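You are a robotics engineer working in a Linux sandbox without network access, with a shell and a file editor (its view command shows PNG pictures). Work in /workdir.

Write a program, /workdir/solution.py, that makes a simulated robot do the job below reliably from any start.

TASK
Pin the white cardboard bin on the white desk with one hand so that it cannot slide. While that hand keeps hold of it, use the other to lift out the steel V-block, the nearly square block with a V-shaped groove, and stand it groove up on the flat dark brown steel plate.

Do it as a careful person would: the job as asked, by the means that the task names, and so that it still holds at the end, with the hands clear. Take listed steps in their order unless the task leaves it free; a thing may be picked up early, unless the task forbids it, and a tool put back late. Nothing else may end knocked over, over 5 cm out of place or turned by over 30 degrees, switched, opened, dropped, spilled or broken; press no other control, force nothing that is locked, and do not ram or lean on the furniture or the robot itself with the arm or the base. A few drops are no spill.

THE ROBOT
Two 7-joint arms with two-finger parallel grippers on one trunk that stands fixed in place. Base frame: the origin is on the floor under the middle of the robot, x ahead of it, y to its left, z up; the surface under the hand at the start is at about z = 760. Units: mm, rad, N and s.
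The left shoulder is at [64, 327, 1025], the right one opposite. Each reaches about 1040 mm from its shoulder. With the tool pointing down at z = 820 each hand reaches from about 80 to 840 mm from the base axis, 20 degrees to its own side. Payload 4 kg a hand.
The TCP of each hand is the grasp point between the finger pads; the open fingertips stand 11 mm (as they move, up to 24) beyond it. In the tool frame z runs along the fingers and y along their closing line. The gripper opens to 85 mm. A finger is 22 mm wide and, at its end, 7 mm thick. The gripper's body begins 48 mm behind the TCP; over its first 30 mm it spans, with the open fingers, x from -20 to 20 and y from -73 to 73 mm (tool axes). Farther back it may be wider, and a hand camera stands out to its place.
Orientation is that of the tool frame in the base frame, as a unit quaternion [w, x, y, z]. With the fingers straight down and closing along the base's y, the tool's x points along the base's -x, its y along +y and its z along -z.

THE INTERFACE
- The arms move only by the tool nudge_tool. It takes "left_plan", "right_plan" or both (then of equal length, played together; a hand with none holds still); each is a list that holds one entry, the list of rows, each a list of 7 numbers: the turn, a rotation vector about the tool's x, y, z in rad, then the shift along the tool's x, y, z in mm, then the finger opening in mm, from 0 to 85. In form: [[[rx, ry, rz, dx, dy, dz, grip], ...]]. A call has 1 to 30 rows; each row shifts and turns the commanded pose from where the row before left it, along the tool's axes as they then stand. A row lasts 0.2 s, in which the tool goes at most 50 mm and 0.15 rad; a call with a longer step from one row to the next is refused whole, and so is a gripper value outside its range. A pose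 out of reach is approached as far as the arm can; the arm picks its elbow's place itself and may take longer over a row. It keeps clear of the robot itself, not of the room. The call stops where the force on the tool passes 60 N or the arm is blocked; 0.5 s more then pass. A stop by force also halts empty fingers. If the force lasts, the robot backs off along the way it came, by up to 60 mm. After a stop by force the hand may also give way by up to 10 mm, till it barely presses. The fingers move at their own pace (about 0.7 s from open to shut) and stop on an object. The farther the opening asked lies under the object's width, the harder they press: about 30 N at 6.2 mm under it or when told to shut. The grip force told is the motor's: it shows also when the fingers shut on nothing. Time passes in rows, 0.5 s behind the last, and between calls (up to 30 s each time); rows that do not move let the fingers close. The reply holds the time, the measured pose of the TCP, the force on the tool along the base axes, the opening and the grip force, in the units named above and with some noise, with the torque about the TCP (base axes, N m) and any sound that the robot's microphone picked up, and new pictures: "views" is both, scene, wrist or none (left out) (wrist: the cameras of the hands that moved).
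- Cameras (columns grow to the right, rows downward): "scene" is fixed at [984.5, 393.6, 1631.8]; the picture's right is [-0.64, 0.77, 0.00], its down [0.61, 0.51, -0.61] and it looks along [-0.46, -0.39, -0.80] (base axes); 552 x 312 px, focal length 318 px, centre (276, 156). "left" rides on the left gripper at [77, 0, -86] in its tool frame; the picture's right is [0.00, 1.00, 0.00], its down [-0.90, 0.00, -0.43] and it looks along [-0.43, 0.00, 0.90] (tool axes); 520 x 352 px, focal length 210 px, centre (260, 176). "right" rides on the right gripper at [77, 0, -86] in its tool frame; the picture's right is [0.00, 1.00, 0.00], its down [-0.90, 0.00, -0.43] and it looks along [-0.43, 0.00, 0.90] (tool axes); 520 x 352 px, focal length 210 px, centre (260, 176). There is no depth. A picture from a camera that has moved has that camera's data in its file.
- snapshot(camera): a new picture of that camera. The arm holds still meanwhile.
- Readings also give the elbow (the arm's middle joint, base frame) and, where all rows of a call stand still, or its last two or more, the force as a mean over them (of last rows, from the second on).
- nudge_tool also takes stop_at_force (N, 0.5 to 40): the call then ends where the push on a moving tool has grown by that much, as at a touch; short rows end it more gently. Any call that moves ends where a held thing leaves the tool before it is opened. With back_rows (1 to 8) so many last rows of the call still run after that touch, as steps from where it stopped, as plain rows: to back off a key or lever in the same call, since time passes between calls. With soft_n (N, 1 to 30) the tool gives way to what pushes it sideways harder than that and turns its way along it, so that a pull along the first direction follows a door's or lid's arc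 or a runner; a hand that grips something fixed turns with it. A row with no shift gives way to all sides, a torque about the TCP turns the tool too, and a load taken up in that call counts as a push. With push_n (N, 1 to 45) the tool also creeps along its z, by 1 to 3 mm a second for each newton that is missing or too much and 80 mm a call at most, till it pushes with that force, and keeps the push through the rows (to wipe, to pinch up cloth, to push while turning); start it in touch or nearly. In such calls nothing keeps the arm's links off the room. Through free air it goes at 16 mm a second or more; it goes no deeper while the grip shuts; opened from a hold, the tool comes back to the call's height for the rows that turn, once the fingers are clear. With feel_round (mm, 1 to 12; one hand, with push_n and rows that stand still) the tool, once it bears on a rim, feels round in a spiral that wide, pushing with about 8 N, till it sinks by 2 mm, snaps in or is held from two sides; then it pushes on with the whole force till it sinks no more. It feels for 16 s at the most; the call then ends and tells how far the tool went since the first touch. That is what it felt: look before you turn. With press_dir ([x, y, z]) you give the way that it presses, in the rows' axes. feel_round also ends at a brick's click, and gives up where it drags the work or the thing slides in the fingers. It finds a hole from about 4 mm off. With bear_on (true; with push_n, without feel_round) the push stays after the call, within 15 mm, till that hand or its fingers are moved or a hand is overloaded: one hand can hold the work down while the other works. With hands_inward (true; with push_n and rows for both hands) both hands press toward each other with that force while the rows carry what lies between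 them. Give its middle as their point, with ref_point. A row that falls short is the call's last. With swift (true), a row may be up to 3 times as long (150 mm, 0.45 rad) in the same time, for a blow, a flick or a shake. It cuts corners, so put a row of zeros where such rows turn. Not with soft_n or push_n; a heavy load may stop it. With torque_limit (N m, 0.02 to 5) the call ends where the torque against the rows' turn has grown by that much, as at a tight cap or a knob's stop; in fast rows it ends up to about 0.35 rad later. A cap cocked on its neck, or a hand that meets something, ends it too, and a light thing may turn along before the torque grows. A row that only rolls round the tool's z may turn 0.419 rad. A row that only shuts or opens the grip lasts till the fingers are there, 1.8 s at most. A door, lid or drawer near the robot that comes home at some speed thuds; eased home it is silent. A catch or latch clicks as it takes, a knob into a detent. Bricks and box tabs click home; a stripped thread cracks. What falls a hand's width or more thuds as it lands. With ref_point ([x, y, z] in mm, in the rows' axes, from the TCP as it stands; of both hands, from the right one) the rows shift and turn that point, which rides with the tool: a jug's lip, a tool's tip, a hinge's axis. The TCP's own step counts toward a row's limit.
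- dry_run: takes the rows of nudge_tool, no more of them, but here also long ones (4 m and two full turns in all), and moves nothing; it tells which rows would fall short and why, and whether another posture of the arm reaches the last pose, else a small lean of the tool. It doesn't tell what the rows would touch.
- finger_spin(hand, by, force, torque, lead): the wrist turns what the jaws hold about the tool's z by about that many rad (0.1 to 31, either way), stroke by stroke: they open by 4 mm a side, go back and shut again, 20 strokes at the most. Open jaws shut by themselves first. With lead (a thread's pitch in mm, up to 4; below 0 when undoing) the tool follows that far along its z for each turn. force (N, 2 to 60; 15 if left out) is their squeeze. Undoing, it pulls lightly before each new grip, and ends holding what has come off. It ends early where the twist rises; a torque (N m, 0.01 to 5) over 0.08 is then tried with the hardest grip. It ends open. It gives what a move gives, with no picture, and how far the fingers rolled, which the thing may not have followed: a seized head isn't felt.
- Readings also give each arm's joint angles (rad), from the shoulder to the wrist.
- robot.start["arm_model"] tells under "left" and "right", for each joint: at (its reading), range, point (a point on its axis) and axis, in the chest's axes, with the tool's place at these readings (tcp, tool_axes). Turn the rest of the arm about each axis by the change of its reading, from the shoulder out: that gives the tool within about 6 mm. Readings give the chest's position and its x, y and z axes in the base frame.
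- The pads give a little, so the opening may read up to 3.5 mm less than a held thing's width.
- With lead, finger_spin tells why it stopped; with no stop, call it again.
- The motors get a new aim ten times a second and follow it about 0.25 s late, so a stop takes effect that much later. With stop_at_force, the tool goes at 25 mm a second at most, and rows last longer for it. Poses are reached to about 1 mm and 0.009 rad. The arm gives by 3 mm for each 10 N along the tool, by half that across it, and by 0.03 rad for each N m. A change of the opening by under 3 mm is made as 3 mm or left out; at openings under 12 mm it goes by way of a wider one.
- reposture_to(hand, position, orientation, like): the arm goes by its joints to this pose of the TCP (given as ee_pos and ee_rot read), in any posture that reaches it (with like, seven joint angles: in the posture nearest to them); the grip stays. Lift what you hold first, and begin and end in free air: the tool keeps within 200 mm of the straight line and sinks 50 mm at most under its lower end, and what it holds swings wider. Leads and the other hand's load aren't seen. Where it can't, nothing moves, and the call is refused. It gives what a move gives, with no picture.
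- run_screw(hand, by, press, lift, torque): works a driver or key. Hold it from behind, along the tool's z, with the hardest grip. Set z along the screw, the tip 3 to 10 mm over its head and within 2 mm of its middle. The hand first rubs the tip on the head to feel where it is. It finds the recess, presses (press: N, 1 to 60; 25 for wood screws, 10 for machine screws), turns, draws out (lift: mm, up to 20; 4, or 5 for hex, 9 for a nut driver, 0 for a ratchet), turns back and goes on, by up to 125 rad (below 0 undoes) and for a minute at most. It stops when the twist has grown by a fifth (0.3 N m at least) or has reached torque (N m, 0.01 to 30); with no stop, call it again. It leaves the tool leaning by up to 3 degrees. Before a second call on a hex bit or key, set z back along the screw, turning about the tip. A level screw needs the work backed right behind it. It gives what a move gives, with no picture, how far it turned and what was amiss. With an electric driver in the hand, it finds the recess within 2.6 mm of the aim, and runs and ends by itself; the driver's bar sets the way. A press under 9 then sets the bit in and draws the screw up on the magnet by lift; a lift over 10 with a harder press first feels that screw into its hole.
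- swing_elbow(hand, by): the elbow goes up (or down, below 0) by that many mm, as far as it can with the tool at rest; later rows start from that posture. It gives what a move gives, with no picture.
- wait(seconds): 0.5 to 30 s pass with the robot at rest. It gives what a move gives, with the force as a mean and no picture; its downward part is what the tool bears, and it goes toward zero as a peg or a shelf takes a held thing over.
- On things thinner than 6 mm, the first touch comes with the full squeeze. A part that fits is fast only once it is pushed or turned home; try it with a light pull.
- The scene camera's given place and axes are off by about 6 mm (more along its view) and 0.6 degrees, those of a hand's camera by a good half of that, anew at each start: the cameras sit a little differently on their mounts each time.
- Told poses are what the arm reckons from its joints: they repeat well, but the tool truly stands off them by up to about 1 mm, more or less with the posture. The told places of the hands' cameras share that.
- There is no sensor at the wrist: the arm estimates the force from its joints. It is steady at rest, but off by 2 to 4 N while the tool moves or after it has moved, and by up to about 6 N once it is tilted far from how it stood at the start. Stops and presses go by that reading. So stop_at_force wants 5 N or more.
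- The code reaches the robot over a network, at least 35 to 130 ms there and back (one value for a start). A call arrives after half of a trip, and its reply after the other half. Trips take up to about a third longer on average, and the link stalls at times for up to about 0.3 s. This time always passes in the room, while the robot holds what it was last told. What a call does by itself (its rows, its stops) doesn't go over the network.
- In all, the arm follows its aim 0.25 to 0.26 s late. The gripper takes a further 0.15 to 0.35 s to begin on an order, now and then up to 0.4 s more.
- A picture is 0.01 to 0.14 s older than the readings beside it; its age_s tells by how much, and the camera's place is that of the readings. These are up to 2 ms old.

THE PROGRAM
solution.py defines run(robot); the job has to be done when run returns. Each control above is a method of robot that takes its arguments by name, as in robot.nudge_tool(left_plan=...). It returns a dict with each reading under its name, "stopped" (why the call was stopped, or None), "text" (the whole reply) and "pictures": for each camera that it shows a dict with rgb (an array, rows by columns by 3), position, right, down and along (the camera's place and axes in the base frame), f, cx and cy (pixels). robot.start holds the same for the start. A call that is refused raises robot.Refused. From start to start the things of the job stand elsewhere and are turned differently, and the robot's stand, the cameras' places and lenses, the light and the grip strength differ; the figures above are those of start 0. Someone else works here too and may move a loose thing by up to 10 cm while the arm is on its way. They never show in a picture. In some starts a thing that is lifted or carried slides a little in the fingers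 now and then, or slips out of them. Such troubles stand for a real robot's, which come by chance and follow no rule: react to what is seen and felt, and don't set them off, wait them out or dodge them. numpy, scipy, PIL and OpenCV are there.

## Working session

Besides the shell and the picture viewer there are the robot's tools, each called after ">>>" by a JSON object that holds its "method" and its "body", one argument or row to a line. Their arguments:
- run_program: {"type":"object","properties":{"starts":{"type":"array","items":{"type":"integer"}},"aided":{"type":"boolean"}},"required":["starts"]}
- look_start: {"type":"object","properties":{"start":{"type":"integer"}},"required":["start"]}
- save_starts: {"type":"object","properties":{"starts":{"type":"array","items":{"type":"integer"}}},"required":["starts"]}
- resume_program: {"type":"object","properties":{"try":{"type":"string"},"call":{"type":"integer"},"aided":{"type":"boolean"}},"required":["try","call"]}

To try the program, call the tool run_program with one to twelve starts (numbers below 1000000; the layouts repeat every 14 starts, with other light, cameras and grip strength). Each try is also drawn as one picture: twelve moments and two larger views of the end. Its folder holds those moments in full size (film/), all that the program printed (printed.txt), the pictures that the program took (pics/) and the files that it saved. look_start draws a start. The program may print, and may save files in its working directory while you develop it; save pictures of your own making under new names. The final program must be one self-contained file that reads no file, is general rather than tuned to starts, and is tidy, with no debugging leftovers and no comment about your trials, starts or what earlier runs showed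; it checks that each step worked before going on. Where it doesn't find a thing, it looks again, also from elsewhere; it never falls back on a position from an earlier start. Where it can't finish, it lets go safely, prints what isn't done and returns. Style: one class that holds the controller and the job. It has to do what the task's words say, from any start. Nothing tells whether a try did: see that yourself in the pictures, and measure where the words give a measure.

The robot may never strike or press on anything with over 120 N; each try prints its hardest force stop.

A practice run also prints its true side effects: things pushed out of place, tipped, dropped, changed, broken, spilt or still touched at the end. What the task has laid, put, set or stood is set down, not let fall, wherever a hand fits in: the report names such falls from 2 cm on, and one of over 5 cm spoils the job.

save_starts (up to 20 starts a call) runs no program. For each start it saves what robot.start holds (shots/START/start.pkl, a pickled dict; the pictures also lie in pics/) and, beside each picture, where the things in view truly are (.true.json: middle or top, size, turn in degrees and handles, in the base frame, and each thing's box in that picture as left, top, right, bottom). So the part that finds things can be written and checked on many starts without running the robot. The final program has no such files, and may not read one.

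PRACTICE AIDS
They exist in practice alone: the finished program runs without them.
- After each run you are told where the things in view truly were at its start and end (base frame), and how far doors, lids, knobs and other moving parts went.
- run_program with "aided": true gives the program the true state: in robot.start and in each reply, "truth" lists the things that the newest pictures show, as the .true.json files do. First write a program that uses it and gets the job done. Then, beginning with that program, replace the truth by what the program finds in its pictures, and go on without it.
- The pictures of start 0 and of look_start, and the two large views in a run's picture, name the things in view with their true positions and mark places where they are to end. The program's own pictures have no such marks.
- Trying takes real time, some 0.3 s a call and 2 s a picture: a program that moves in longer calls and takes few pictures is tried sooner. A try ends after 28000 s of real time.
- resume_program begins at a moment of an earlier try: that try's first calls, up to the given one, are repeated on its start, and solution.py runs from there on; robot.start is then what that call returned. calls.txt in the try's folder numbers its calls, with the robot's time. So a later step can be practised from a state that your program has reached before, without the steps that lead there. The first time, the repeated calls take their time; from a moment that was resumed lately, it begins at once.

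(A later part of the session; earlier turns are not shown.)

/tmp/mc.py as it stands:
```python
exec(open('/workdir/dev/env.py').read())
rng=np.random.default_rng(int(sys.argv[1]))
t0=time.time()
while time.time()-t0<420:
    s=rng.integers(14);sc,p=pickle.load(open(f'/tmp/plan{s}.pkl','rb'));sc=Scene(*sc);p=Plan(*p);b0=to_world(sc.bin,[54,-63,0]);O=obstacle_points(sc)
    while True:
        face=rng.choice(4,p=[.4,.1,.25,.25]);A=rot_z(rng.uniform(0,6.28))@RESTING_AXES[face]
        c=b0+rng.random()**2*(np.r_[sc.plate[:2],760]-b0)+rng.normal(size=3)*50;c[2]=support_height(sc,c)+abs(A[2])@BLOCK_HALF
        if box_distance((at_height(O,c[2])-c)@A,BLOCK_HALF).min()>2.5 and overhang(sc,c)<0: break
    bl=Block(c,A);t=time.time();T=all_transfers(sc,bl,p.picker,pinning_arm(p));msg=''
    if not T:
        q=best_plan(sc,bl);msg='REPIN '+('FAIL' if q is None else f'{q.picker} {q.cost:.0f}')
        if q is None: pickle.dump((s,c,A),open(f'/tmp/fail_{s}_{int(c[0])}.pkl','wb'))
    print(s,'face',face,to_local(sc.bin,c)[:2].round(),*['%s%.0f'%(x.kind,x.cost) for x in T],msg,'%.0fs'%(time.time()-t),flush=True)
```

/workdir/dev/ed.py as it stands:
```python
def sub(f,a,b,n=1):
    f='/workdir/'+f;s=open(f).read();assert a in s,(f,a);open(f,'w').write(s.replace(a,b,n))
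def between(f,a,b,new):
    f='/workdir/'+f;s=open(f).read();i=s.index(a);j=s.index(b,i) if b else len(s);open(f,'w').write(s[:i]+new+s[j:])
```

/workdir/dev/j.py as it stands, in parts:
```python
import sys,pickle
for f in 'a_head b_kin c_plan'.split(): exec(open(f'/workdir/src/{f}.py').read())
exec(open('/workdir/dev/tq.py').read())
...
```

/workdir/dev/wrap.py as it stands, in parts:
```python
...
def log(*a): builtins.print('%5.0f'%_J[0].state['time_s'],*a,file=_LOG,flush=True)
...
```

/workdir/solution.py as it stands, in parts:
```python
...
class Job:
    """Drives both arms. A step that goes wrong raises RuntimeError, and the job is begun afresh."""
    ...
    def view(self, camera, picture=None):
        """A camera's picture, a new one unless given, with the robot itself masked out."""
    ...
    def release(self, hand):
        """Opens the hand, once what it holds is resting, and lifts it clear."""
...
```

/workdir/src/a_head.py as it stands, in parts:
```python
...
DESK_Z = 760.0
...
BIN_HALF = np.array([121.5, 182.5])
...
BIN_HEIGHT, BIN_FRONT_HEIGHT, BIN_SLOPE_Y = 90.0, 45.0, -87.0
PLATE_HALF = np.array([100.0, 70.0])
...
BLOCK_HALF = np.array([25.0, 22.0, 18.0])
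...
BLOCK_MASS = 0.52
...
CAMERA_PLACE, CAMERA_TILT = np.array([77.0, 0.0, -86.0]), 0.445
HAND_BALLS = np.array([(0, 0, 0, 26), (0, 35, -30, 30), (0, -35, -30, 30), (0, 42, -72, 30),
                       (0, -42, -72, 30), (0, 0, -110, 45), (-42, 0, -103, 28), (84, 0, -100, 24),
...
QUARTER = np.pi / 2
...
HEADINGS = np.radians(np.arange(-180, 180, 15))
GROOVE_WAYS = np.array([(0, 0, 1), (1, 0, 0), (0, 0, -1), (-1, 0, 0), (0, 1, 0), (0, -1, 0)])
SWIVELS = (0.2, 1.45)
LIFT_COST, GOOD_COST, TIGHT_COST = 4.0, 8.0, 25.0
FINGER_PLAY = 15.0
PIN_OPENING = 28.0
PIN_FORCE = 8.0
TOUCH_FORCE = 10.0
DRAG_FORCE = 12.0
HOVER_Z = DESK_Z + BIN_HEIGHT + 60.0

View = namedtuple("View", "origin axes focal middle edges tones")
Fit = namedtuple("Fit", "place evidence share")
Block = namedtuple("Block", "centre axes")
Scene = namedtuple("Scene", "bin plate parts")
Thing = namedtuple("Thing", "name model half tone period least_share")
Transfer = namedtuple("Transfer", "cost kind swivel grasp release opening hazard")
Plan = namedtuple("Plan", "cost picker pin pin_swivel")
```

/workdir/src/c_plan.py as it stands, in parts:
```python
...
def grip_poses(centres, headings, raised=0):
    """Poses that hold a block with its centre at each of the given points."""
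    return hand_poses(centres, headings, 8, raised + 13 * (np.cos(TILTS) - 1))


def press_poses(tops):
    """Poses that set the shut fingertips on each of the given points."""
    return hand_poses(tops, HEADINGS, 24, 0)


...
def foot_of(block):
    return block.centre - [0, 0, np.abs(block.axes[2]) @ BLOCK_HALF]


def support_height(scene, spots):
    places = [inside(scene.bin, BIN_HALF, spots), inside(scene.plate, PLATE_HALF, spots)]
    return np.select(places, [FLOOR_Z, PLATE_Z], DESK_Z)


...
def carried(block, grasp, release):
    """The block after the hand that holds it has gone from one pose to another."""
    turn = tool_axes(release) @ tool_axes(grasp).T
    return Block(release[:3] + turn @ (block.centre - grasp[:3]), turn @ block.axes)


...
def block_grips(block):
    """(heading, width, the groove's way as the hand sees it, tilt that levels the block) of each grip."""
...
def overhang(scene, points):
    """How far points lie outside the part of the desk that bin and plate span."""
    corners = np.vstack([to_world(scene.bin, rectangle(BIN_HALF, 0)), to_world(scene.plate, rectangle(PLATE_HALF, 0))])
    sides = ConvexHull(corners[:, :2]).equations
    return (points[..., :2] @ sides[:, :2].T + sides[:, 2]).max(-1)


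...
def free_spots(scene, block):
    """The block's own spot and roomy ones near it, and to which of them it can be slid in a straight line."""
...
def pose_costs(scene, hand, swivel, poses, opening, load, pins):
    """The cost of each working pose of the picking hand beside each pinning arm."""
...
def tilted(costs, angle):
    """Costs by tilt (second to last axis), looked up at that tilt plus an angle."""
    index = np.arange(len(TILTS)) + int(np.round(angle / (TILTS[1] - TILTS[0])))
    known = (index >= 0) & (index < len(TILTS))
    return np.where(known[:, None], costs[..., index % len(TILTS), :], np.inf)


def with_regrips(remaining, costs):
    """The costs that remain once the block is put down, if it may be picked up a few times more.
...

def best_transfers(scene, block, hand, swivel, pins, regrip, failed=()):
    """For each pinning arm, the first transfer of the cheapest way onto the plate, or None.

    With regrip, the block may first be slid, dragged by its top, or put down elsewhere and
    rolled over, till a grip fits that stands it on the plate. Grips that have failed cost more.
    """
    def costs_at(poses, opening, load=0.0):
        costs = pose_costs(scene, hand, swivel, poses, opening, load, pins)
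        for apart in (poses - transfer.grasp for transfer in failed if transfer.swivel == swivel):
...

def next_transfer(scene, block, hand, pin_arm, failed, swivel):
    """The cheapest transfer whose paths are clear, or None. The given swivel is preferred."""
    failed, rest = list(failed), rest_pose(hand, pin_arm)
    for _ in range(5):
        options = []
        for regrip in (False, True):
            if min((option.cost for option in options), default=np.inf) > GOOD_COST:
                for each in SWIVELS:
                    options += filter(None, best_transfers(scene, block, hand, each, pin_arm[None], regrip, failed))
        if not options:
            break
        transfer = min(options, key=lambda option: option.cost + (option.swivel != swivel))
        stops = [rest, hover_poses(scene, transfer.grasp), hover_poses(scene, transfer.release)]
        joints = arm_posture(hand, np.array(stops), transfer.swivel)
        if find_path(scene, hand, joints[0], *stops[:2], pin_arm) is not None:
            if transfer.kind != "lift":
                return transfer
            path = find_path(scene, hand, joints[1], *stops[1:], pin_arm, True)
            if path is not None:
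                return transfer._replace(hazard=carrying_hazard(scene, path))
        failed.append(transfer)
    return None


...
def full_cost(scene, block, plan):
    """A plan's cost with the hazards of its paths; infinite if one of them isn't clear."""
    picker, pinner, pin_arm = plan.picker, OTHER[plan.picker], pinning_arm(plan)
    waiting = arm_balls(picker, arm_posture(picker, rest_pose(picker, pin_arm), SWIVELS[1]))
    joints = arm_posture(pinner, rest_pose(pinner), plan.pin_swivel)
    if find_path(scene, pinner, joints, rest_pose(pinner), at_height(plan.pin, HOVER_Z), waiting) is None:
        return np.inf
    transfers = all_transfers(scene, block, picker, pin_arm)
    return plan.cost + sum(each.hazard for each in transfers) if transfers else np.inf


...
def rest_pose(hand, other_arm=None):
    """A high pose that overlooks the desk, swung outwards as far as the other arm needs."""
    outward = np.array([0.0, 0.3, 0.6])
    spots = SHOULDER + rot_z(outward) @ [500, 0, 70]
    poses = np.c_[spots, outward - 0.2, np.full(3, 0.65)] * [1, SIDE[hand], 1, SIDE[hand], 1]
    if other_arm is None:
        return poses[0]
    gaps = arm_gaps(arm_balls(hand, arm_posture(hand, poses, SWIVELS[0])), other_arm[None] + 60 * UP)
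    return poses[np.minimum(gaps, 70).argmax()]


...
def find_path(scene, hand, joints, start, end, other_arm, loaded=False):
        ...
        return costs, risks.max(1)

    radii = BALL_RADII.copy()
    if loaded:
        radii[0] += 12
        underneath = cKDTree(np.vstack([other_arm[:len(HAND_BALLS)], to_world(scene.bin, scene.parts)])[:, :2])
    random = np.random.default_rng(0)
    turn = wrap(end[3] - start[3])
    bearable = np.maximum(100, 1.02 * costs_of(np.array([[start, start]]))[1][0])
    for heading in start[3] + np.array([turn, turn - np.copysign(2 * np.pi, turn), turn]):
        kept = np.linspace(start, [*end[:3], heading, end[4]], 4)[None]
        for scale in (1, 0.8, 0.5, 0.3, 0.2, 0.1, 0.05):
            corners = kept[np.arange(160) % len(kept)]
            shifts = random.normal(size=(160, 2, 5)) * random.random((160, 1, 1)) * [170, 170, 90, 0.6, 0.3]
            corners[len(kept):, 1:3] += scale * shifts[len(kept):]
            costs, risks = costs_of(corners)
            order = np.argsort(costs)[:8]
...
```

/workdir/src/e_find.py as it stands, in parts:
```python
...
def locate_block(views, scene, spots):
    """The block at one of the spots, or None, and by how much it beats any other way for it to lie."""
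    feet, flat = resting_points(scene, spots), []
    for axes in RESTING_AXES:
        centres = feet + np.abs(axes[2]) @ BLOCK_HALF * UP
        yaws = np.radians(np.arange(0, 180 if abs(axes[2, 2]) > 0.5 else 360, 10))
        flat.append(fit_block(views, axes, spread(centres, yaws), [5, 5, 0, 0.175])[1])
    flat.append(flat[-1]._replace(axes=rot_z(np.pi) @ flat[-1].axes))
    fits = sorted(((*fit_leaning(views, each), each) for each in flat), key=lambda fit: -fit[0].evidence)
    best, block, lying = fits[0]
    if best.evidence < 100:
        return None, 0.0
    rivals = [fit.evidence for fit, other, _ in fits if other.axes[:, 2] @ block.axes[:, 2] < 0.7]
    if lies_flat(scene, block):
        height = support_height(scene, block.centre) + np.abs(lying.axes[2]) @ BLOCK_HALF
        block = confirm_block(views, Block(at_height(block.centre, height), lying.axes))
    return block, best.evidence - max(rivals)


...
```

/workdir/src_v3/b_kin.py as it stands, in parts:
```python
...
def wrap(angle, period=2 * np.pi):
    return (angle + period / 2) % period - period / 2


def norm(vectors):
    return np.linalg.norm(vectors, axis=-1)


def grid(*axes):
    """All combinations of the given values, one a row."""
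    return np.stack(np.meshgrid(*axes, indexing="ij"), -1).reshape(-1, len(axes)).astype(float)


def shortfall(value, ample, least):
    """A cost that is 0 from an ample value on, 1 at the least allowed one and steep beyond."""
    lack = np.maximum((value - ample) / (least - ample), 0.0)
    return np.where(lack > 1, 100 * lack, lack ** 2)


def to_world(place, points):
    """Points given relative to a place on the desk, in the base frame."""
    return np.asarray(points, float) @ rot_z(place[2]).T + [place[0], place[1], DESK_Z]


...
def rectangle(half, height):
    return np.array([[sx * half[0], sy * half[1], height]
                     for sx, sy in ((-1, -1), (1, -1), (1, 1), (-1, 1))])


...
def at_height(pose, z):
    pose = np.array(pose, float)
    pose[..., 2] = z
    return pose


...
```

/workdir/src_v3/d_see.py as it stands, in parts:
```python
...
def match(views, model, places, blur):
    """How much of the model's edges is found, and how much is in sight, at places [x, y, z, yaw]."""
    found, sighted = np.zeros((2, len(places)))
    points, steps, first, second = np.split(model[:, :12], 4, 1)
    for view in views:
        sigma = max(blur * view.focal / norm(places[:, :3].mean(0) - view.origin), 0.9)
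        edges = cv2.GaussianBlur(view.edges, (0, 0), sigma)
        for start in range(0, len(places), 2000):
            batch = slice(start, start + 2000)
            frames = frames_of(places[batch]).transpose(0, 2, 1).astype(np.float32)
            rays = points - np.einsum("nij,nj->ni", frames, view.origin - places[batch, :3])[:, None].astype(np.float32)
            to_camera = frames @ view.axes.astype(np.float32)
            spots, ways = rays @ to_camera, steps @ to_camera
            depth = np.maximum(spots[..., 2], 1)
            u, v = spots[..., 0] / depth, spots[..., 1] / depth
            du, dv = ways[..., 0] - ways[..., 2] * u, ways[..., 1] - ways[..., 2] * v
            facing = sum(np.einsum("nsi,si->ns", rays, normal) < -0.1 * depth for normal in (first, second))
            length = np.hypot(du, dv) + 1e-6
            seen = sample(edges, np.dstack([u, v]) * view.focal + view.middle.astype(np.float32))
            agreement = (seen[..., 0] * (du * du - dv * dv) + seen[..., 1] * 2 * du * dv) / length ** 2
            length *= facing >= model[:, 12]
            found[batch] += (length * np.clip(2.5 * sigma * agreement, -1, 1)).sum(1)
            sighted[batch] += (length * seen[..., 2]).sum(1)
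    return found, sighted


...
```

```bash
cd /workdir; cat > /tmp/e8.py <<'E'
exec(open('/workdir/dev/ed.py').read())
between('src/c_plan.py','def best_transfers(','def next_transfer','''def lifts(block, ends, end_costs, remaining, costs_at):
    """Ways to lift the block to the given poses, level or rolled over by a quarter turn."""
    for (heading, width, way, slope), raised in product(block_grips(block), (0, HIGH_GRIP)):
        grasps, opening = grip_poses([block.centre], [heading], raised), width + FINGER_PLAY
        rollable = way < 4
        grasp_costs = costs_at(grasps, opening, BLOCK_MASS) + LIFT_COST + raised + (0 if rollable else 4)
        for roll in (-1, 0, 1) if rollable else (0,):
            angle, end_way = slope + roll * QUARTER, (way - roll) % 4 if rollable else way
            costs = grasp_costs + tilted(end_costs + remaining[end_way][:, :, None], angle)
            yield "lift", grasps, tilted(ends, angle), opening, costs


def slides(block, spots, remaining, costs_at):
    """Ways to slide the gripped block to the given spots and turn it there."""
    ends = grip_poses(spots, HEADINGS, SLIDING_GRIP)
    end_costs = costs_at(ends, WIDEST_OPENING)
    for (heading, width, way, _), skew in product(block_grips(block), (0.0, -0.2, 0.2)):
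        grasps = grip_poses([block.centre], [heading + skew], SLIDING_GRIP)
        opening = width + FINGER_PLAY + 28 * abs(skew)
        turns = wrap(HEADINGS - heading - skew)
        passed = (turns * turns[:, None] >= 0) & (np.abs(turns) <= np.abs(turns[:, None]))
        passed[:, np.abs(turns).argmin()] = True
        turn_costs = np.stack([end_costs[:, headings].max(1) for headings in passed], 1)
        grasp_costs = costs_at(grasps, opening) + SLIDE_COST + 4 * abs(skew) + (0 if way < 4 else 2)
        costs = grasp_costs + turn_costs + np.abs(turns)[:, None, None] / 4 + remaining[way]
        yield "slide", grasps, ends, opening, costs


def drags(block, spots, remaining, costs_at):
    """Ways to draw the block by its top from the first of the spots to another."""
    heading, _, way, _ = block_grips(block)[0]
    presses = press_poses(spots + block.centre - foot_of(block))
    press_costs = costs_at(presses, 0.0)
    onward = np.minimum(remaining[way][:, [np.abs(wrap(HEADINGS - heading)).argmin()]], 60)
    costs = press_costs[0] + press_costs + onward + DRAG_COST
    costs[0] = np.inf
    yield "drag", presses[0], presses, 0.0, costs


def best_transfers(scene, block, hand, swivel, pins, regrip, failed=()):
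    """For each pinning arm, the first transfer of the cheapest way onto the plate, or None.

    With regrip, the block may first be slid, dragged by its top, or put down elsewhere and
    rolled over, till a grip fits that stands it on the plate. Grips that have failed cost more.
    """
    def costs_at(poses, opening, load=0.0):
        costs = pose_costs(scene, hand, swivel, poses, opening, load, pins)
        for apart in (poses - transfer.grasp for transfer in failed if transfer.swivel == swivel):
            costs[(norm(apart[..., :3]) < 20) & (norm(wrap(apart[..., 3:])) < 0.2)] += FAILED_COST
        return costs

    def consider(options):
        for kind, grasps, ends, opening, costs in options:
            grasps, costs = np.broadcast_to(grasps, ends.shape).reshape(-1, 5), costs.reshape(-1, len(pins))
            for pin in np.flatnonzero(costs.min(0) < best):
                choice = costs[:, pin].argmin()
                best[pin], release = costs[choice, pin], ends.reshape(-1, 5)[choice].copy()
                foot = foot_of(carried(block, grasps[choice], release))
                release[2] += support_height(scene, foot) - foot[2]
                transfers[pin] = Transfer(best[pin], kind, swivel, grasps[choice], release, opening, 0.0)

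    best, transfers = np.full(len(pins), IMPOSSIBLE), [None] * len(pins)
    on_plate = np.vstack([[0, 0, 0], grid([-50, 50], [-22, 22], [0])])
    nearby, passable = free_spots(scene, block) if regrip else (np.zeros((0, 3)), [])
    spots = np.vstack([to_world(scene.plate, on_plate), nearby])
    ends = grip_poses(at_height(spots, support_height(scene, spots) + BLOCK_HALF[2]), HEADINGS)
    end_costs = costs_at(ends, WIDEST_OPENING, BLOCK_MASS)
    remaining = np.full((len(GROOVE_WAYS), len(spots), len(HEADINGS), len(pins)), np.inf, np.float32)
    remaining[0, :len(on_plate)] = norm(on_plate)[:, None, None] / 50
    if regrip:
        remaining = with_regrips(remaining, end_costs)
        end_costs[len(on_plate)] = np.inf
    consider(lifts(block, ends, end_costs, remaining, costs_at))
    if any(passable):
        remaining = remaining[:, len(on_plate):, :, None] + norm(nearby - block.centre)[:, None, None, None] / 200
        consider(slides(block, nearby[passable], remaining[:, passable], costs_at))
        if best.min() > DRAG_COST + LIFT_COST:
            consider(drags(block, nearby[passable], remaining[:, passable], costs_at))
    return transfers


''')
sub('src/a_head.py','''LIFT_COST, GOOD_COST, TIGHT_COST = 4.0, 8.0, 25.0
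FINGER_PLAY = 15.0
''','''FINGER_PLAY = 15.0
WIDEST_OPENING = 2 * BLOCK_HALF[0] + FINGER_PLAY
SLIDING_GRIP, HIGH_GRIP = 4.0, 14.0  # how much higher than usual the block is held
''')
sub('src/a_head.py','''HOVER_Z = DESK_Z + BIN_HEIGHT + 60.0
''','''HOVER_Z = DESK_Z + BIN_HEIGHT + 60.0

# Where the groove faces, seen along a heading. Tilting the hand rolls it through the first four.
GROOVE_WAYS = np.array([(0, 0, 1), (1, 0, 0), (0, 0, -1), (-1, 0, 0), (0, 1, 0), (0, -1, 0)])

# What the planner weighs its choices by.
SLIDE_COST, LIFT_COST, DRAG_COST = 2.0, 4.0, 15.0
FAILED_COST, TIGHT_COST = 15.0, 25.0
GOOD_COST, IMPOSSIBLE = 8.0, 100.0
''')
sub('src/a_head.py','GROOVE_WAYS = np.array([(0, 0, 1), (1, 0, 0), (0, 0, -1), (-1, 0, 0), (0, 1, 0), (0, -1, 0)])\nSWIVELS = (0.2, 1.45)\n','ELBOW_UP, ELBOW_OUT = SWIVELS = (0.2, 1.45)\n')
sub('src/a_head.py','''HAND_BALLS = np''','''
# Balls (x, y, z in the tool frame, radius) that cover the hand, and radii for the whole arm.
HAND_BALLS = np''')
for f in 'c_plan','f_job':
    for a,b in ('SWIVELS[0]','ELBOW_UP'),('SWIVELS[1]','ELBOW_OUT'): sub(f'src/{f}.py',a,b,99)
sub('src/c_plan.py',' < 100',' < IMPOSSIBLE',99);sub('src/c_plan.py','np.maximum(100,','np.maximum(IMPOSSIBLE,');sub('src/b_kin.py','100 * lack','IMPOSSIBLE * lack')
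sub('src/c_plan.py','''            plans += [Plan(costs[i], hand, pins[i], swivels[i]) for i in np.argsort(costs)[:4] if costs[i] < IMPOSSIBLE]
    return sorted(plans, key=lambda plan: plan.cost)''','''            plans += [Plan(costs[i], hand, pins[i], swivels[i]) for i in np.argsort(costs)[:4]]
    return sorted((plan for plan in plans if plan.cost < IMPOSSIBLE), key=lambda plan: plan.cost)''')
sub('src/c_plan.py','''    corners = np.vstack([to_world(scene.bin, rectangle(BIN_HALF, 0)), to_world(scene.plate, rectangle(PLATE_HALF, 0))])''','''    corners = np.vstack([to_world(scene.bin, rectangle(BIN_HALF, 0)),
                         to_world(scene.plate, rectangle(PLATE_HALF, 0))])''')
sub('src/c_plan.py','''                for each in SWIVELS:
                    options += filter(None, best_transfers(scene, block, hand, each, pin_arm[None], regrip, failed))
''','''                options += filter(None, (best_transfers(scene, block, hand, each, pin_arm[None], regrip, failed)[0]
                                         for each in SWIVELS))
''')
sub('src/d_see.py','''            rays = points - np.einsum("nij,nj->ni", frames, view.origin - places[batch, :3])[:, None].astype(np.float32)
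''','''            eyes = np.einsum("nij,nj->ni", frames, view.origin - places[batch, :3]).astype(np.float32)
            rays = points - eyes[:, None]
''')
sub('src/e_find.py','max(rivals)','max(rivals, default=0.0)')
E
python /tmp/e8.py; cat > dev/fake.py <<'E'

# ======== practice only: pretends that plate or bin was moved after the survey
_survey=Job.survey;_ONCE=[1]
def _faking(s):
    _survey(s)
    if _ONCE:
        _ONCE.pop()
        if s.scene.plate[1]<-200: s.scene=s.scene._replace(plate=s.scene.plate+[-55,35,0]);log('FAKE plate')
        else: s.scene=s.scene._replace(bin=s.scene.bin+[-40,35,0]);s.block=s.block._replace(centre=s.block.centre+[-40,35,0]);log('FAKE bin')
Job.survey=_faking
E
dev/build.sh; awk 'length>116{print FNR": "length}' solution.py; dev/build.sh dev/wrap.py dev/fake.py; (python dev/tplan.py 0 2 3 6 > /tmp/a.txt &  python dev/tplan.py 7 8 9 > /tmp/b.txt; wait); cat /tmp/a.txt /tmp/b.txt | grep -v path | awk '/==/{printf "\n%s %s %s %s:",$3,$4,$5,$6} !/==/{printf " %s%s",$1,$2}'; echo; timeout 60 python /tmp/mc.py 11
```

```text
0 37s 5.9 left: lift4.3
2 20s 18.9 left: slide15.6 lift12.0
3 30s 15.3 left: slide13.1 lift11.8 lift6.3
6 12s 12.1 right: slide11.9 lift6.0
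7 23s 12.4 right: slide8.6 lift4.8
8 41s 10.1 right: slide10.1 lift6.7
9 14s 18.0 left: slide16.1 lift6.9
1 face 1 [ 45. -92.] lift12 lift6  6s
1 face 0 [ 124. -219.] lift5  1s
11 face 3 [-83. 143.] drag38 lift14 lift5  10s
7 face 0 [ 129. -219.] lift5  1s
0 face 0 [ 83. -41.] drag20 lift4  6s
1 face 2 [ 124. -213.] lift13 lift5  6s
5 face 3 [227. -30.] slide11 lift7  3s
13 face 2 [-323. -121.] slide10 lift5  4s
2 face 1 [-228. -294.] REPIN right 17 18s
```

>>> {"method": "run_program", "body": {
  "starts": [141,150,151,145],
  "aided": true
}}

```text
start 141: the program ran to its end; ended at 286 s after 100 calls; force stops 0; side effects: none; picture: runs/021_start141/film.png
truly, at the start (base frame, mm): lot bin middle [698.0, 69.0, 805.0], turned -13.0 degrees; vee block middle [737.0, -5.0, 781.0], turned -80.0 degrees; steel plate middle [723.0, -259.0, 763.0], turned -6.0 degrees; chuck jaw middle [604.0, 1.0, 781.0], turned 52.0 degrees; strap clamp middle [665.0, -29.0, 771.0], turned 84.0 degrees; chuck jaw middle [639.0, 151.0, 781.0], turned -117.0 degrees
truly, at the end (base frame, mm): lot bin middle [699.0, 69.0, 805.0], turned -13.0 degrees; vee block middle [722.0, -258.0, 784.0], turned -90.0 degrees; steel plate middle [723.0, -259.0, 763.0], turned -6.0 degrees; chuck jaw middle [639.0, 151.0, 781.0], turned -117.0 degrees; shop towel middle [766.0, -466.0, 764.0], its own corners [[647.0, -384.0, 761.0], [646.0, -391.0, 762.0], [653.0, -390.0, 764.0], [658.0, -386.0, 765.0]], 27% lying open; strap clamp middle [782.0, 135.0, 771.0], turned 93.0 degrees
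Letting go, because the plate is no longer where it was.
The V-block stands groove up on the plate.

start 150: the program ran to its end; ended at 210 s after 73 calls; force stops 0; side effects: none; picture: runs/021_start150/film.png
truly, at the start (base frame, mm): lot bin middle [746.0, 174.0, 805.0], turned -10.0 degrees; vee block middle [788.0, 102.0, 781.0], turned -77.0 degrees; steel plate middle [856.0, -160.0, 763.0], turned 98.0 degrees; chuck jaw middle [683.0, 253.0, 781.0], turned -115.0 degrees; chuck jaw middle [656.0, 101.0, 781.0], turned 55.0 degrees; strap clamp middle [718.0, 75.0, 771.0], turned 87.0 degrees
truly, at the end (base frame, mm): lot bin middle [747.0, 173.0, 805.0], turned -10.0 degrees; vee block middle [856.0, -161.0, 784.0], turned -104.0 degrees; steel plate middle [856.0, -160.0, 763.0], turned 98.0 degrees; chuck jaw middle [684.0, 253.0, 781.0], turned -115.0 degrees; chuck jaw middle [657.0, 101.0, 781.0], turned 55.0 degrees; shop towel middle [816.0, -366.0, 764.0], its own corners [[697.0, -284.0, 761.0], [696.0, -291.0, 762.0], [703.0, -290.0, 764.0], [708.0, -286.0, 765.0]], 27% lying open; strap clamp middle [828.0, 243.0, 771.0], turned 96.0 degrees; strap clamp middle [719.0, 74.0, 771.0], turned 87.0 degrees
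Letting go, because the bin is no longer where it was.
The V-block stands groove up on the plate.

start 151: the program ran to its end; ended at 341 s after 109 calls; force stops 0; side effects: none; picture: runs/021_start151/film.png
truly, at the start (base frame, mm): lot bin middle [594.0, 183.0, 805.0], turned 152.0 degrees; vee block middle [575.0, 264.0, 781.0], turned 86.0 degrees; steel plate middle [765.0, -227.0, 763.0], turned 165.0 degrees; strap clamp middle [497.0, 140.0, 771.0], turned -101.0 degrees; shop towel middle [466.0, -416.0, 764.0], its own corners [[347.0, -334.0, 761.0], [346.0, -341.0, 762.0], [353.0, -340.0, 764.0], [358.0, -336.0, 765.0]], 27% lying open; chuck jaw middle [631.0, 88.0, 781.0], turned 48.0 degrees; strap clamp middle [651.0, 269.0, 771.0], turned -110.0 degrees; chuck jaw middle [702.0, 225.0, 781.0], turned -143.0 degrees
truly, at the end (base frame, mm): lot bin middle [595.0, 184.0, 805.0], turned 152.0 degrees; vee block middle [764.0, -227.0, 784.0], turned -45.0 degrees; steel plate middle [765.0, -227.0, 763.0], turned 165.0 degrees; strap clamp middle [652.0, 270.0, 771.0], turned -110.0 degrees; shop towel middle [466.0, -416.0, 764.0], its own corners [[347.0, -334.0, 761.0], [346.0, -341.0, 762.0], [353.0, -340.0, 764.0], [358.0, -336.0, 765.0]], 27% lying open; chuck jaw middle [703.0, 226.0, 781.0], turned -142.0 degrees; strap clamp middle [498.0, 141.0, 771.0], turned -101.0 degrees; chuck jaw middle [632.0, 89.0, 781.0], turned 48.0 degrees
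Letting go, because the plate is no longer where it was.
The V-block stands groove up on the plate.

start 145: the program ran to its end; ended at 228 s after 75 calls; force stops 0; side effects: none; picture: runs/021_start145/film.png
truly, at the start (base frame, mm): lot bin middle [684.0, 247.0, 805.0], turned -69.0 degrees; vee block middle [645.0, 174.0, 781.0], turned -135.0 degrees; steel plate middle [791.0, -195.0, 763.0], turned 126.0 degrees; chuck jaw middle [575.0, 286.0, 781.0], turned -4.0 degrees; strap clamp middle [585.0, 219.0, 771.0], turned 28.0 degrees; chuck jaw middle [718.0, 343.0, 781.0], turned -173.0 degrees; strap clamp middle [786.0, 216.0, 771.0], turned 38.0 degrees
truly, at the end (base frame, mm): lot bin middle [684.0, 248.0, 805.0], turned -69.0 degrees; vee block middle [745.0, -167.0, 784.0], turned -45.0 degrees; steel plate middle [791.0, -195.0, 763.0], turned 126.0 degrees; chuck jaw middle [575.0, 287.0, 781.0], turned -4.0 degrees; strap clamp middle [585.0, 220.0, 771.0], turned 28.0 degrees; chuck jaw middle [719.0, 344.0, 781.0], turned -173.0 degrees; shop towel middle [716.0, -415.0, 764.0], its own corners [[597.0, -334.0, 761.0], [596.0, -341.0, 762.0], [603.0, -340.0, 764.0], [608.0, -336.0, 765.0]], 27% lying open; strap clamp middle [786.0, 217.0, 771.0], turned 38.0 degrees
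Letting go, because the bin is no longer where it was.
The V-block stands groove up on the plate.
```

```bash
cd /workdir && cat dev/build.sh && dev/build.sh && wc -l solution.py && python -c "import ast;ast.parse(open('solution.py').read())" && grep -n "truth\|open(\|pickle\|fake" solution.py; sed -n 1,420p solution.py
```

```text
#!/bin/bash
cd /workdir
cat src/[a-f]_*.py "$@" > solution.py && python -c "import ast;ast.parse(open('solution.py').read())"
1378 solution.py
"""Pin the cardboard bin with one hand and stand the V-block on the steel plate with the other.

Lengths are in mm, angles in rad. A hand pose is [x, y, z, heading, tilt]: the fingers
always close along a level line, the hand camera sits on the side that the heading points
to, and a positive tilt swings the fingers from straight down towards the heading.
A place on the desk is [x, y, yaw].
"""
from collections import namedtuple
from itertools import product

import cv2
import numpy as np
from scipy import ndimage
from scipy.spatial import ConvexHull, cKDTree
from scipy.spatial.transform import Rotation

# The things of the job.
DESK_Z = 760.0
FLOOR_Z = DESK_Z + 3.0
BIN_HALF = np.array([121.5, 182.5])
BIN_WALLS = np.array([4.0, 6.4])
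BIN_HEIGHT, BIN_FRONT_HEIGHT, BIN_SLOPE_Y = 90.0, 45.0, -87.0
PLATE_HALF = np.array([100.0, 70.0])
PLATE_Z = DESK_Z + 6.0
BLOCK_HALF = np.array([25.0, 22.0, 18.0])
BLOCK_RADIUS = np.hypot(*BLOCK_HALF[:2])
BLOCK_MASS = 0.52
GROOVE_HALF, GROOVE_DEPTH = 17.0, 17.0

# The robot.
SIDE = {"left": 1.0, "right": -1.0}
OTHER = {"left": "right", "right": "left"}
SHOULDER = np.array([60.0, 330.0, 1024.8])
LINKS = np.array([[0, 0, 0], [0, 5.4, 0], [0, 6.4, 210.4], [0, -6.4, 210.4],
                  [0, -6.4, 208.4], [0, -0.2, 105.9], [0, -0.2, 167.5]])
UPPER_ARM, FOREARM, WRIST_TO_TCP, FLANGE_TO_TCP = 420.8, 314.3, 309.5, 142.0
JOINT_ENDS = np.array([3.05, 2.2, 3.05, 2.53, 3.05, 2.04, 3.05])
LIMB_MASSES = np.array([5.02, 3.04, 1.03])
SHOULDER_TORQUE = 34.2
FULL_OPENING = 85.0
CAMERA_PLACE, CAMERA_TILT = np.array([77.0, 0.0, -86.0]), 0.445

# Balls (x, y, z in the tool frame, radius) that cover the hand, and radii for the whole arm.
HAND_BALLS = np.array([(0, 0, 0, 26), (0, 35, -30, 30), (0, -35, -30, 30), (0, 42, -72, 30),
                       (0, -42, -72, 30), (0, 0, -110, 45), (-42, 0, -103, 28), (84, 0, -100, 24),
                       (62, 24, -155, 30), (62, -24, -155, 30), (0, 0, -160, 42), (0, 0, -210, 42),
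                       (0, 0, -260, 46), (0, 0, -309.5, 56)])
BALL_RADII = np.r_[HAND_BALLS[:, 3], [56, 46, 44, 46], [52, 50, 50, 52, 58, 68]].astype(np.float32)

# How the job is done.
UP = np.array([0.0, 0.0, 1.0])
QUARTER = np.pi / 2
TILTS = np.radians(np.arange(-50, 66, 5))
HEADINGS = np.radians(np.arange(-180, 180, 15))
ELBOW_UP, ELBOW_OUT = SWIVELS = (0.2, 1.45)
FINGER_PLAY = 15.0
WIDEST_OPENING = 2 * BLOCK_HALF[0] + FINGER_PLAY
SLIDING_GRIP, HIGH_GRIP = 4.0, 14.0  # how much higher than usual the block is held
PIN_OPENING = 28.0
PIN_FORCE = 8.0
TOUCH_FORCE = 10.0
DRAG_FORCE = 12.0
HOVER_Z = DESK_Z + BIN_HEIGHT + 60.0

# Where the groove faces, seen along a heading. Tilting the hand rolls it through the first four.
GROOVE_WAYS = np.array([(0, 0, 1), (1, 0, 0), (0, 0, -1), (-1, 0, 0), (0, 1, 0), (0, -1, 0)])

# What the planner weighs its choices by.
SLIDE_COST, LIFT_COST, DRAG_COST = 2.0, 4.0, 15.0
FAILED_COST, TIGHT_COST = 15.0, 25.0
GOOD_COST, IMPOSSIBLE = 8.0, 100.0

View = namedtuple("View", "origin axes focal middle edges tones")
Fit = namedtuple("Fit", "place evidence share")
Block = namedtuple("Block", "centre axes")
Scene = namedtuple("Scene", "bin plate parts")
Thing = namedtuple("Thing", "name model half tone period least_share")
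Transfer = namedtuple("Transfer", "cost kind swivel grasp release opening hazard")
Plan = namedtuple("Plan", "cost picker pin pin_swivel")


# ---------------------------------------------------------------- geometry and kinematics

def rot_z(angle):
    c, s, o = np.cos(angle), np.sin(angle), np.zeros_like(angle, dtype=float)
    return np.stack([c, -s, o, s, c, o, o, o, o + 1], -1).reshape(np.shape(angle) + (3, 3))


def rot_y(angle):
    c, s, o = np.cos(angle), np.sin(angle), np.zeros_like(angle, dtype=float)
    return np.stack([c, o, s, o, o + 1, o, -s, o, c], -1).reshape(np.shape(angle) + (3, 3))


def wrap(angle, period=2 * np.pi):
    return (angle + period / 2) % period - period / 2


def norm(vectors):
    return np.linalg.norm(vectors, axis=-1)


def grid(*axes):
    """All combinations of the given values, one a row."""
    return np.stack(np.meshgrid(*axes, indexing="ij"), -1).reshape(-1, len(axes)).astype(float)


def shortfall(value, ample, least):
    """A cost that is 0 from an ample value on, 1 at the least allowed one and steep beyond."""
    lack = np.maximum((value - ample) / (least - ample), 0.0)
    return np.where(lack > 1, IMPOSSIBLE * lack, lack ** 2)


def to_world(place, points):
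    """Points given relative to a place on the desk, in the base frame."""
    return np.asarray(points, float) @ rot_z(place[2]).T + [place[0], place[1], DESK_Z]


def to_local(place, points):
    return (np.asarray(points, float) - [place[0], place[1], DESK_Z]) @ rot_z(place[2])


def box_distance(offset, half):
    """Signed distance to a box of the given half sizes."""
    excess = np.abs(offset) - half
    return norm(np.maximum(excess, 0)) + np.minimum(excess.max(-1), 0)


def rectangle(half, height):
    return np.array([[sx * half[0], sy * half[1], height]
                     for sx, sy in ((-1, -1), (1, -1), (1, 1), (-1, 1))])


def tool_axes(pose):
    return rot_z(pose[..., 3]) @ rot_y(-pose[..., 4]) * [1, -1, -1]


def at_height(pose, z):
    pose = np.array(pose, float)
    pose[..., 2] = z
    return pose


def joint_signs(hand):
    side = SIDE[hand]
    return np.array([-side, 1, side, 1, side, 1, side])


def arm_chain(hand, joints):
    """The joints' places and axes, the TCP and the tool's axes."""
    mirror, signs = np.array([1, SIDE[hand], 1]), joint_signs(hand)
    point, frame = SHOULDER * mirror, np.broadcast_to(np.eye(3), joints.shape[:-1] + (3, 3))
    points, axes = [], []
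    for i, link in enumerate(LINKS * mirror):
        point = point + frame @ link
        points.append(point)
        axes.append(frame[..., 1 if i % 2 else 2] * signs[i])
        frame = frame @ (rot_y if i % 2 else rot_z)(joints[..., i] * signs[i])
    tcp = point + FLANGE_TO_TCP * frame[..., 2]
    return np.stack(points, -2), np.stack(axes, -2), tcp, frame * [-1, -1, 1]


def shoulder_to_wrist(hand, poses):
    return poses[..., :3] - WRIST_TO_TCP * tool_axes(poses)[..., 2] - SHOULDER * [1, SIDE[hand], 1]


def arm_posture(hand, poses, swivel):
    """Joint angles for hand poses, with the elbow swung outwards from the top by swivel."""
    span = shoulder_to_wrist(hand, poses)
    length = norm(span)[..., None]
    ahead = span / length
    up = [0, 0, 1] - ahead * ahead[..., 2:]
    up /= norm(up)[..., None]
    along = np.clip((UPPER_ARM ** 2 - FOREARM ** 2 + length ** 2) / (2 * length), 0, UPPER_ARM - 0.1)
    aside = np.cos(swivel) * up + np.sin(swivel) * SIDE[hand] * np.cross(up, ahead)
    upper = along * ahead + np.sqrt(UPPER_ARM ** 2 - along ** 2) * aside
    axes, frame, angles = tool_axes(poses), np.eye(3), []
    for link in (upper, span - upper, axes[..., 2]):
        x, y, z = np.moveaxis(np.einsum("...i,...ij->...j", link, frame), -1, 0)
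        angles += [np.arctan2(y, x), np.arctan2(np.hypot(x, y), z)]
        frame = frame @ rot_z(angles[-2]) @ rot_y(angles[-1])
    x, y, _ = np.moveaxis(np.einsum("...i,...ij->...j", -axes[..., 0], frame), -1, 0)
    return np.stack(angles + [np.arctan2(y, x)], -1) * joint_signs(hand)


def follow(hand, joints, paths):
    """Joint angles along paths (path, step, pose), changing as little as possible each step."""
    joints, wanted, result = np.tile(joints, (len(paths), 1)), tool_axes(paths), []
    for step in range(paths.shape[1]):
        points, axes, tcp, frame = arm_chain(hand, joints)
        effect = np.concatenate([np.cross(axes, tcp[:, None] - points) / 1000, axes], -1)
        turn = np.cross(frame, wanted[:, step], axis=1).sum(2) / 2
        error = np.concatenate([(paths[:, step, :3] - tcp) / 1000, turn], -1)
        gram = effect.transpose(0, 2, 1) @ effect + 1e-4 * np.eye(6)
        joints = joints + (effect @ np.linalg.solve(gram, error[..., None]))[..., 0]
        result.append(joints)
    return np.stack(result, 1)


def strain(hand, poses, joints, load=0.0):
    """The cost of nearing full stretch, a joint's end, a straight wrist or the shoulder's strength."""
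    points, axes, tcp, _ = arm_chain(hand, joints)
    limbs = np.diff(np.stack([points[..., 1, :], points[..., 3, :], points[..., 5, :], tcp], -1))
    torque = (np.cross(limbs @ (LIMB_MASSES + load), [0, 0, 9.81e-3]) * axes[..., 1, :]).sum(-1)
    return (shortfall(norm(shoulder_to_wrist(hand, poses)), 700, 731)
            + shortfall((JOINT_ENDS - np.abs(joints)).min(-1), 0.3, 0.04)
            + shortfall(joints[..., 5], 0.5, 0.2)
            + shortfall(np.abs(torque), SHOULDER_TORQUE - 2, SHOULDER_TORQUE))


def hand_balls(poses):
    return poses[..., None, :3] + HAND_BALLS[:, :3] @ np.swapaxes(tool_axes(poses), -1, -2)


def arm_balls(hand, joints):
    """Centres of the balls that cover hand, forearm and upper arm."""
    points, _, tcp, frame = arm_chain(hand, joints)
    shoulder, elbow, wrist = (points[..., i:i + 1, :] for i in (1, 3, 5))
    return np.concatenate([tcp[..., None, :] + HAND_BALLS[:, :3] @ np.swapaxes(frame, -1, -2),
                           elbow + np.linspace(0.2, 0.8, 4)[:, None] * (wrist - elbow),
                           shoulder + np.linspace(0.3, 1, 6)[:, None] * (elbow - shoulder)], -2)


def arm_gaps(first, second):
    """Clearances between each arm of one list and each of another, both given as balls."""
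    if len(first) > len(second):
        return arm_gaps(second, first).T
    others = (second.transpose(1, 0, 2).reshape(-1, 3) - SHOULDER).astype(np.float32)
    squares, gaps = (others ** 2).sum(1), np.empty((len(first), len(second)), np.float32)
    for i, balls in enumerate((first - SHOULDER).astype(np.float32)):
        apart = np.sqrt(np.abs((balls ** 2).sum(1)[:, None] + squares - 2 * balls @ others.T))
        nearest = (apart - BALL_RADII[:, None]).min(0).reshape(len(BALL_RADII), len(second))
        gaps[i] = (nearest - BALL_RADII[:, None]).min(0)
    return gaps


def gripper_boxes(opening):
    """Middles and half sizes of boxes that cover the hand's +y half, in the tool frame."""
    y = opening / 2
    swing = np.arccos((y - 5.7) / 57.5)
    out = 57.5 * np.sin(swing) - 44
    knuckle = np.array([30.6 + 31.7 * np.cos(swing - 0.99), -83.5 + 31.7 * np.sin(swing - 0.99)])
    link = np.array([y + 25.7, out - 40]) - knuckle
    width = 7 + abs(link[0]) / 7
    spans = [(-11, 11, y, y + 8, out - 27, out + 11), (-19, 19, y + 1, y + 14, out - 42, out - 26),
             (-14, 14, y + 8, y + 32, out - 47, out - 30), (-20, 20, -26, max(y, 26), -70, -46),
             (-20, 20, -44, 44, -100, -68), (-38, 38, -22, 22, -310, -100),
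             (-24, 24, -38, 38, -310, -100), (-58, -30, -19, 19, -124, -83),
             (65, 103, -16, 16, -118, -83), (30, 89, -47, 47, -168, -143)]
    spans += [(-8, 8, my - width, my + width, mz - 13, mz + 13)
              for my, mz in knuckle + np.outer([0.15, 0.5, 0.85], link)]
    spans = np.array(spans).reshape(-1, 3, 2)
    return spans.mean(2), np.diff(spans)[..., 0] / 2


def hand_gaps(poses, opening, points):
    """Clearance, up to 25 mm, between the hand at each pose and a cloud of points."""
    middles, halves = gripper_boxes(opening)
    gaps = []
    for pose, axes in zip(poses, tool_axes(poses)):
        local = (points - pose[:3]) @ axes
        local[:, 1] = np.abs(local[:, 1])
        local = local[(np.abs(local - [22, 0, -140]) < [106, 100, 190]).all(1)]
        lowest = pose[2] + (middles @ axes[2] - halves @ np.abs(axes[2]))[1:].min()
        gaps.append(box_distance(local[:, None] - middles, halves).min(initial=min(25, lowest - DESK_Z)))
    return np.array(gaps)


def side_height(y):
    """Height of the bin's long walls, which slope down to the low front wall."""
    return np.interp(y, [-BIN_HALF[1], BIN_SLOPE_Y], [BIN_FRONT_HEIGHT, BIN_HEIGHT])


def obstacle_points(scene):
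    """Points on the bin's walls and on the other parts in it."""
    half_x, half_y = BIN_HALF - 1.5
    rim = np.vstack([grid([-half_x, half_x], np.linspace(-half_y, half_y, 73)),
                     grid(np.linspace(-half_x, half_x, 49), [-half_y, 4 - half_y, half_y])])
    walls = np.vstack([np.c_[rim, side_height(rim[:, 1]) * share] for share in (1, 0.75, 0.5, 0.25)])
    return to_world(scene.bin, np.vstack([walls, scene.parts]))


def room_gap(scene, balls, radii):
    """Clearance of balls from the desk and from the bin, taken as a solid."""
    heights = balls[..., 2] - DESK_Z
    if scene.bin is None:
        return (heights - BIN_HEIGHT - radii).min(-1)
    from_bin = box_distance(to_local(scene.bin, balls), [*BIN_HALF, BIN_HEIGHT])
    return (np.minimum(heights, from_bin) - radii).min(-1)


def inside(place, half, points, margin=0.0):
    return box_distance(to_local(place, points)[..., :2], half) < -margin


# ---------------------------------------------------------------- planning

def hand_poses(spots, headings, depth, height):
    """Poses (spot, heading, tilt) that put a point depth beyond the TCP at a height above each spot."""
    poses = np.zeros((len(spots), len(headings), len(TILTS), 5))
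    poses[..., :3] = np.asarray(spots)[:, None, None]
    poses[..., 3], poses[..., 4] = np.asarray(headings)[:, None], TILTS
    poses[..., 2] += height + 11 * np.abs(np.sin(TILTS))
    poses[..., :3] -= depth * tool_axes(poses)[..., 2]
    return poses


def grip_poses(centres, headings, raised=0):
    """Poses that hold a block with its centre at each of the given points."""
    return hand_poses(centres, headings, 8, raised + 13 * (np.cos(TILTS) - 1))


def press_poses(tops):
    """Poses that set the shut fingertips on each of the given points."""
    return hand_poses(tops, HEADINGS, 24, 0)


def hover_poses(scene, poses):
    """Poses straight above the given ones from which the hand can travel freely."""
    near_bin = room_gap(scene, hand_balls(at_height(poses, poses[..., 2] + 45)), HAND_BALLS[:, 3]) < 15
    return at_height(poses, np.maximum(poses[..., 2] + 45, np.where(near_bin, HOVER_Z, 0)))


def foot_of(block):
    return block.centre - [0, 0, np.abs(block.axes[2]) @ BLOCK_HALF]


def support_height(scene, spots):
    places = [inside(scene.bin, BIN_HALF, spots), inside(scene.plate, PLATE_HALF, spots)]
    return np.select(places, [FLOOR_Z, PLATE_Z], DESK_Z)


def lies_flat(scene, block):
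    return np.abs(block.axes[2]).max() > 0.996 and foot_of(block)[2] < support_height(scene, block.centre) + 6


def stands_on_plate(scene, block):
    corners = block.centre + rectangle(BLOCK_HALF, 0) @ block.axes.T
    return block.axes[2, 2] > 0.99 and inside(scene.plate, PLATE_HALF, corners).all()


def carried(block, grasp, release):
    """The block after the hand that holds it has gone from one pose to another."""
    turn = tool_axes(release) @ tool_axes(grasp).T
    return Block(release[:3] + turn @ (block.centre - grasp[:3]), turn @ block.axes)


def squared(block, grasp):
    """The block as the finger pads square it up when they shut on it."""
    line = tool_axes(grasp)[:, 1]
    normals = np.vstack([block.axes.T, -block.axes.T])
    turn = Rotation.from_rotvec(np.cross(normals[(normals @ line).argmax()], line))
    return Block(block.centre, turn.as_matrix() @ block.axes)


def block_grips(block):
    """(heading, width, the groove's way as the hand sees it, tilt that levels the block) of each grip."""
    grips = []
    upright = block.axes[:, np.abs(block.axes[2]).argmax()]
    for line, half in zip(block.axes.T, BLOCK_HALF):
        for heading in wrap(np.arctan2(line[1], line[0]) + np.array([QUARTER, -QUARTER])):
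            way = (GROOVE_WAYS @ (block.axes[:, 2] @ rot_z(heading))).argmax()
            ahead, _, up = upright @ rot_z(heading)
            if abs(line[2]) < 0.5:
                grips.append((heading, 2 * half + 40 * abs(line[2]), way, np.arctan(ahead / up)))
    return grips


def overhang(scene, points):
    """How far points lie outside the part of the desk that bin and plate span."""
    corners = np.vstack([to_world(scene.bin, rectangle(BIN_HALF, 0)),
                         to_world(scene.plate, rectangle(PLATE_HALF, 0))])
    sides = ConvexHull(corners[:, :2]).equations
    return (points[..., :2] @ sides[:, :2].T + sides[:, 2]).max(-1)


def carrying_hazard(scene, poses):
    """The cost of carrying the block higher than the bin needs, or where there may be no desk below."""
    too_high, too_far = poses[..., 2].max(-1) - HOVER_Z - 20, overhang(scene, poses).max(-1) + 20
    return (np.maximum(too_high, 0) + np.maximum(too_far, 0)) / 20


def free_spots(scene, block):
    """The block's own spot and roomy ones near it, and to which of them it can be slid in a straight line."""
    spots = block.centre + np.vstack([[0, 0, 0], grid(*[np.arange(-150, 151, 10)] * 2, [0])])
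    ways = np.linspace(block.centre, spots, 24, axis=1)
    room = np.minimum(cKDTree(obstacle_points(scene)[:, :2]).query(ways[..., :2])[0],
                      np.abs(box_distance(to_local(scene.plate, ways)[..., :2], PLATE_HALF)))
    passable = (room.min(1) >= np.clip(room[0, 0] - 2, 12, BLOCK_RADIUS + 3)) & lies_flat(scene, block)
    room = np.minimum(room[:, -1], 30 - overhang(scene, spots))
    merit = (room > np.clip(room[0], 25, BLOCK_RADIUS) + 8) * (room + 1000 * passable)
    merit[norm(spots - block.centre) < 25] = 0
    chosen = [0]
    while len(chosen) < 7 and merit.max() > 0:
        chosen.append(merit.argmax())
        merit[norm(spots - spots[chosen[-1]]) < 35] = 0
    return spots[chosen], passable[chosen]


def pose_costs(scene, hand, swivel, poses, opening, load, pins):
    """The cost of each working pose of the picking hand beside each pinning arm."""
    flat = poses.reshape(-1, 5)
    hovers = hover_poses(scene, flat)
    low, high = arm_posture(hand, flat, swivel), arm_posture(hand, hovers, swivel)
    own = 2 * np.maximum(strain(hand, flat, low, load), strain(hand, hovers, high, load)) + flat[:, 4] ** 2 / 2
    fit = own < IMPOSSIBLE
    room = hand_gaps(flat[fit], opening, obstacle_points(scene))
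    own[fit] += np.minimum(4 * shortfall(room, 14, 3), TIGHT_COST * (1 + shortfall(room, 3, -2)))
    fit = own < IMPOSSIBLE
    costs = np.full((len(flat), len(pins)), np.inf, np.float32)
    gaps = np.minimum(arm_gaps(arm_balls(hand, low[fit]), pins), arm_gaps(arm_balls(hand, high[fit]), pins))
    costs[fit] = own[fit, None] + 4 * shortfall(gaps, 90, 15)
    return costs.reshape(poses.shape[:-1] + (len(pins),))


def tilted(costs, angle):
    """Costs by tilt (second to last axis), looked up at that tilt plus an angle."""
    index = np.arange(len(TILTS)) + int(np.round(angle / (TILTS[1] - TILTS[0])))
    known = (index >= 0) & (index < len(TILTS))
    return np.where(known[:, None], costs[..., index % len(TILTS), :], np.inf)
```

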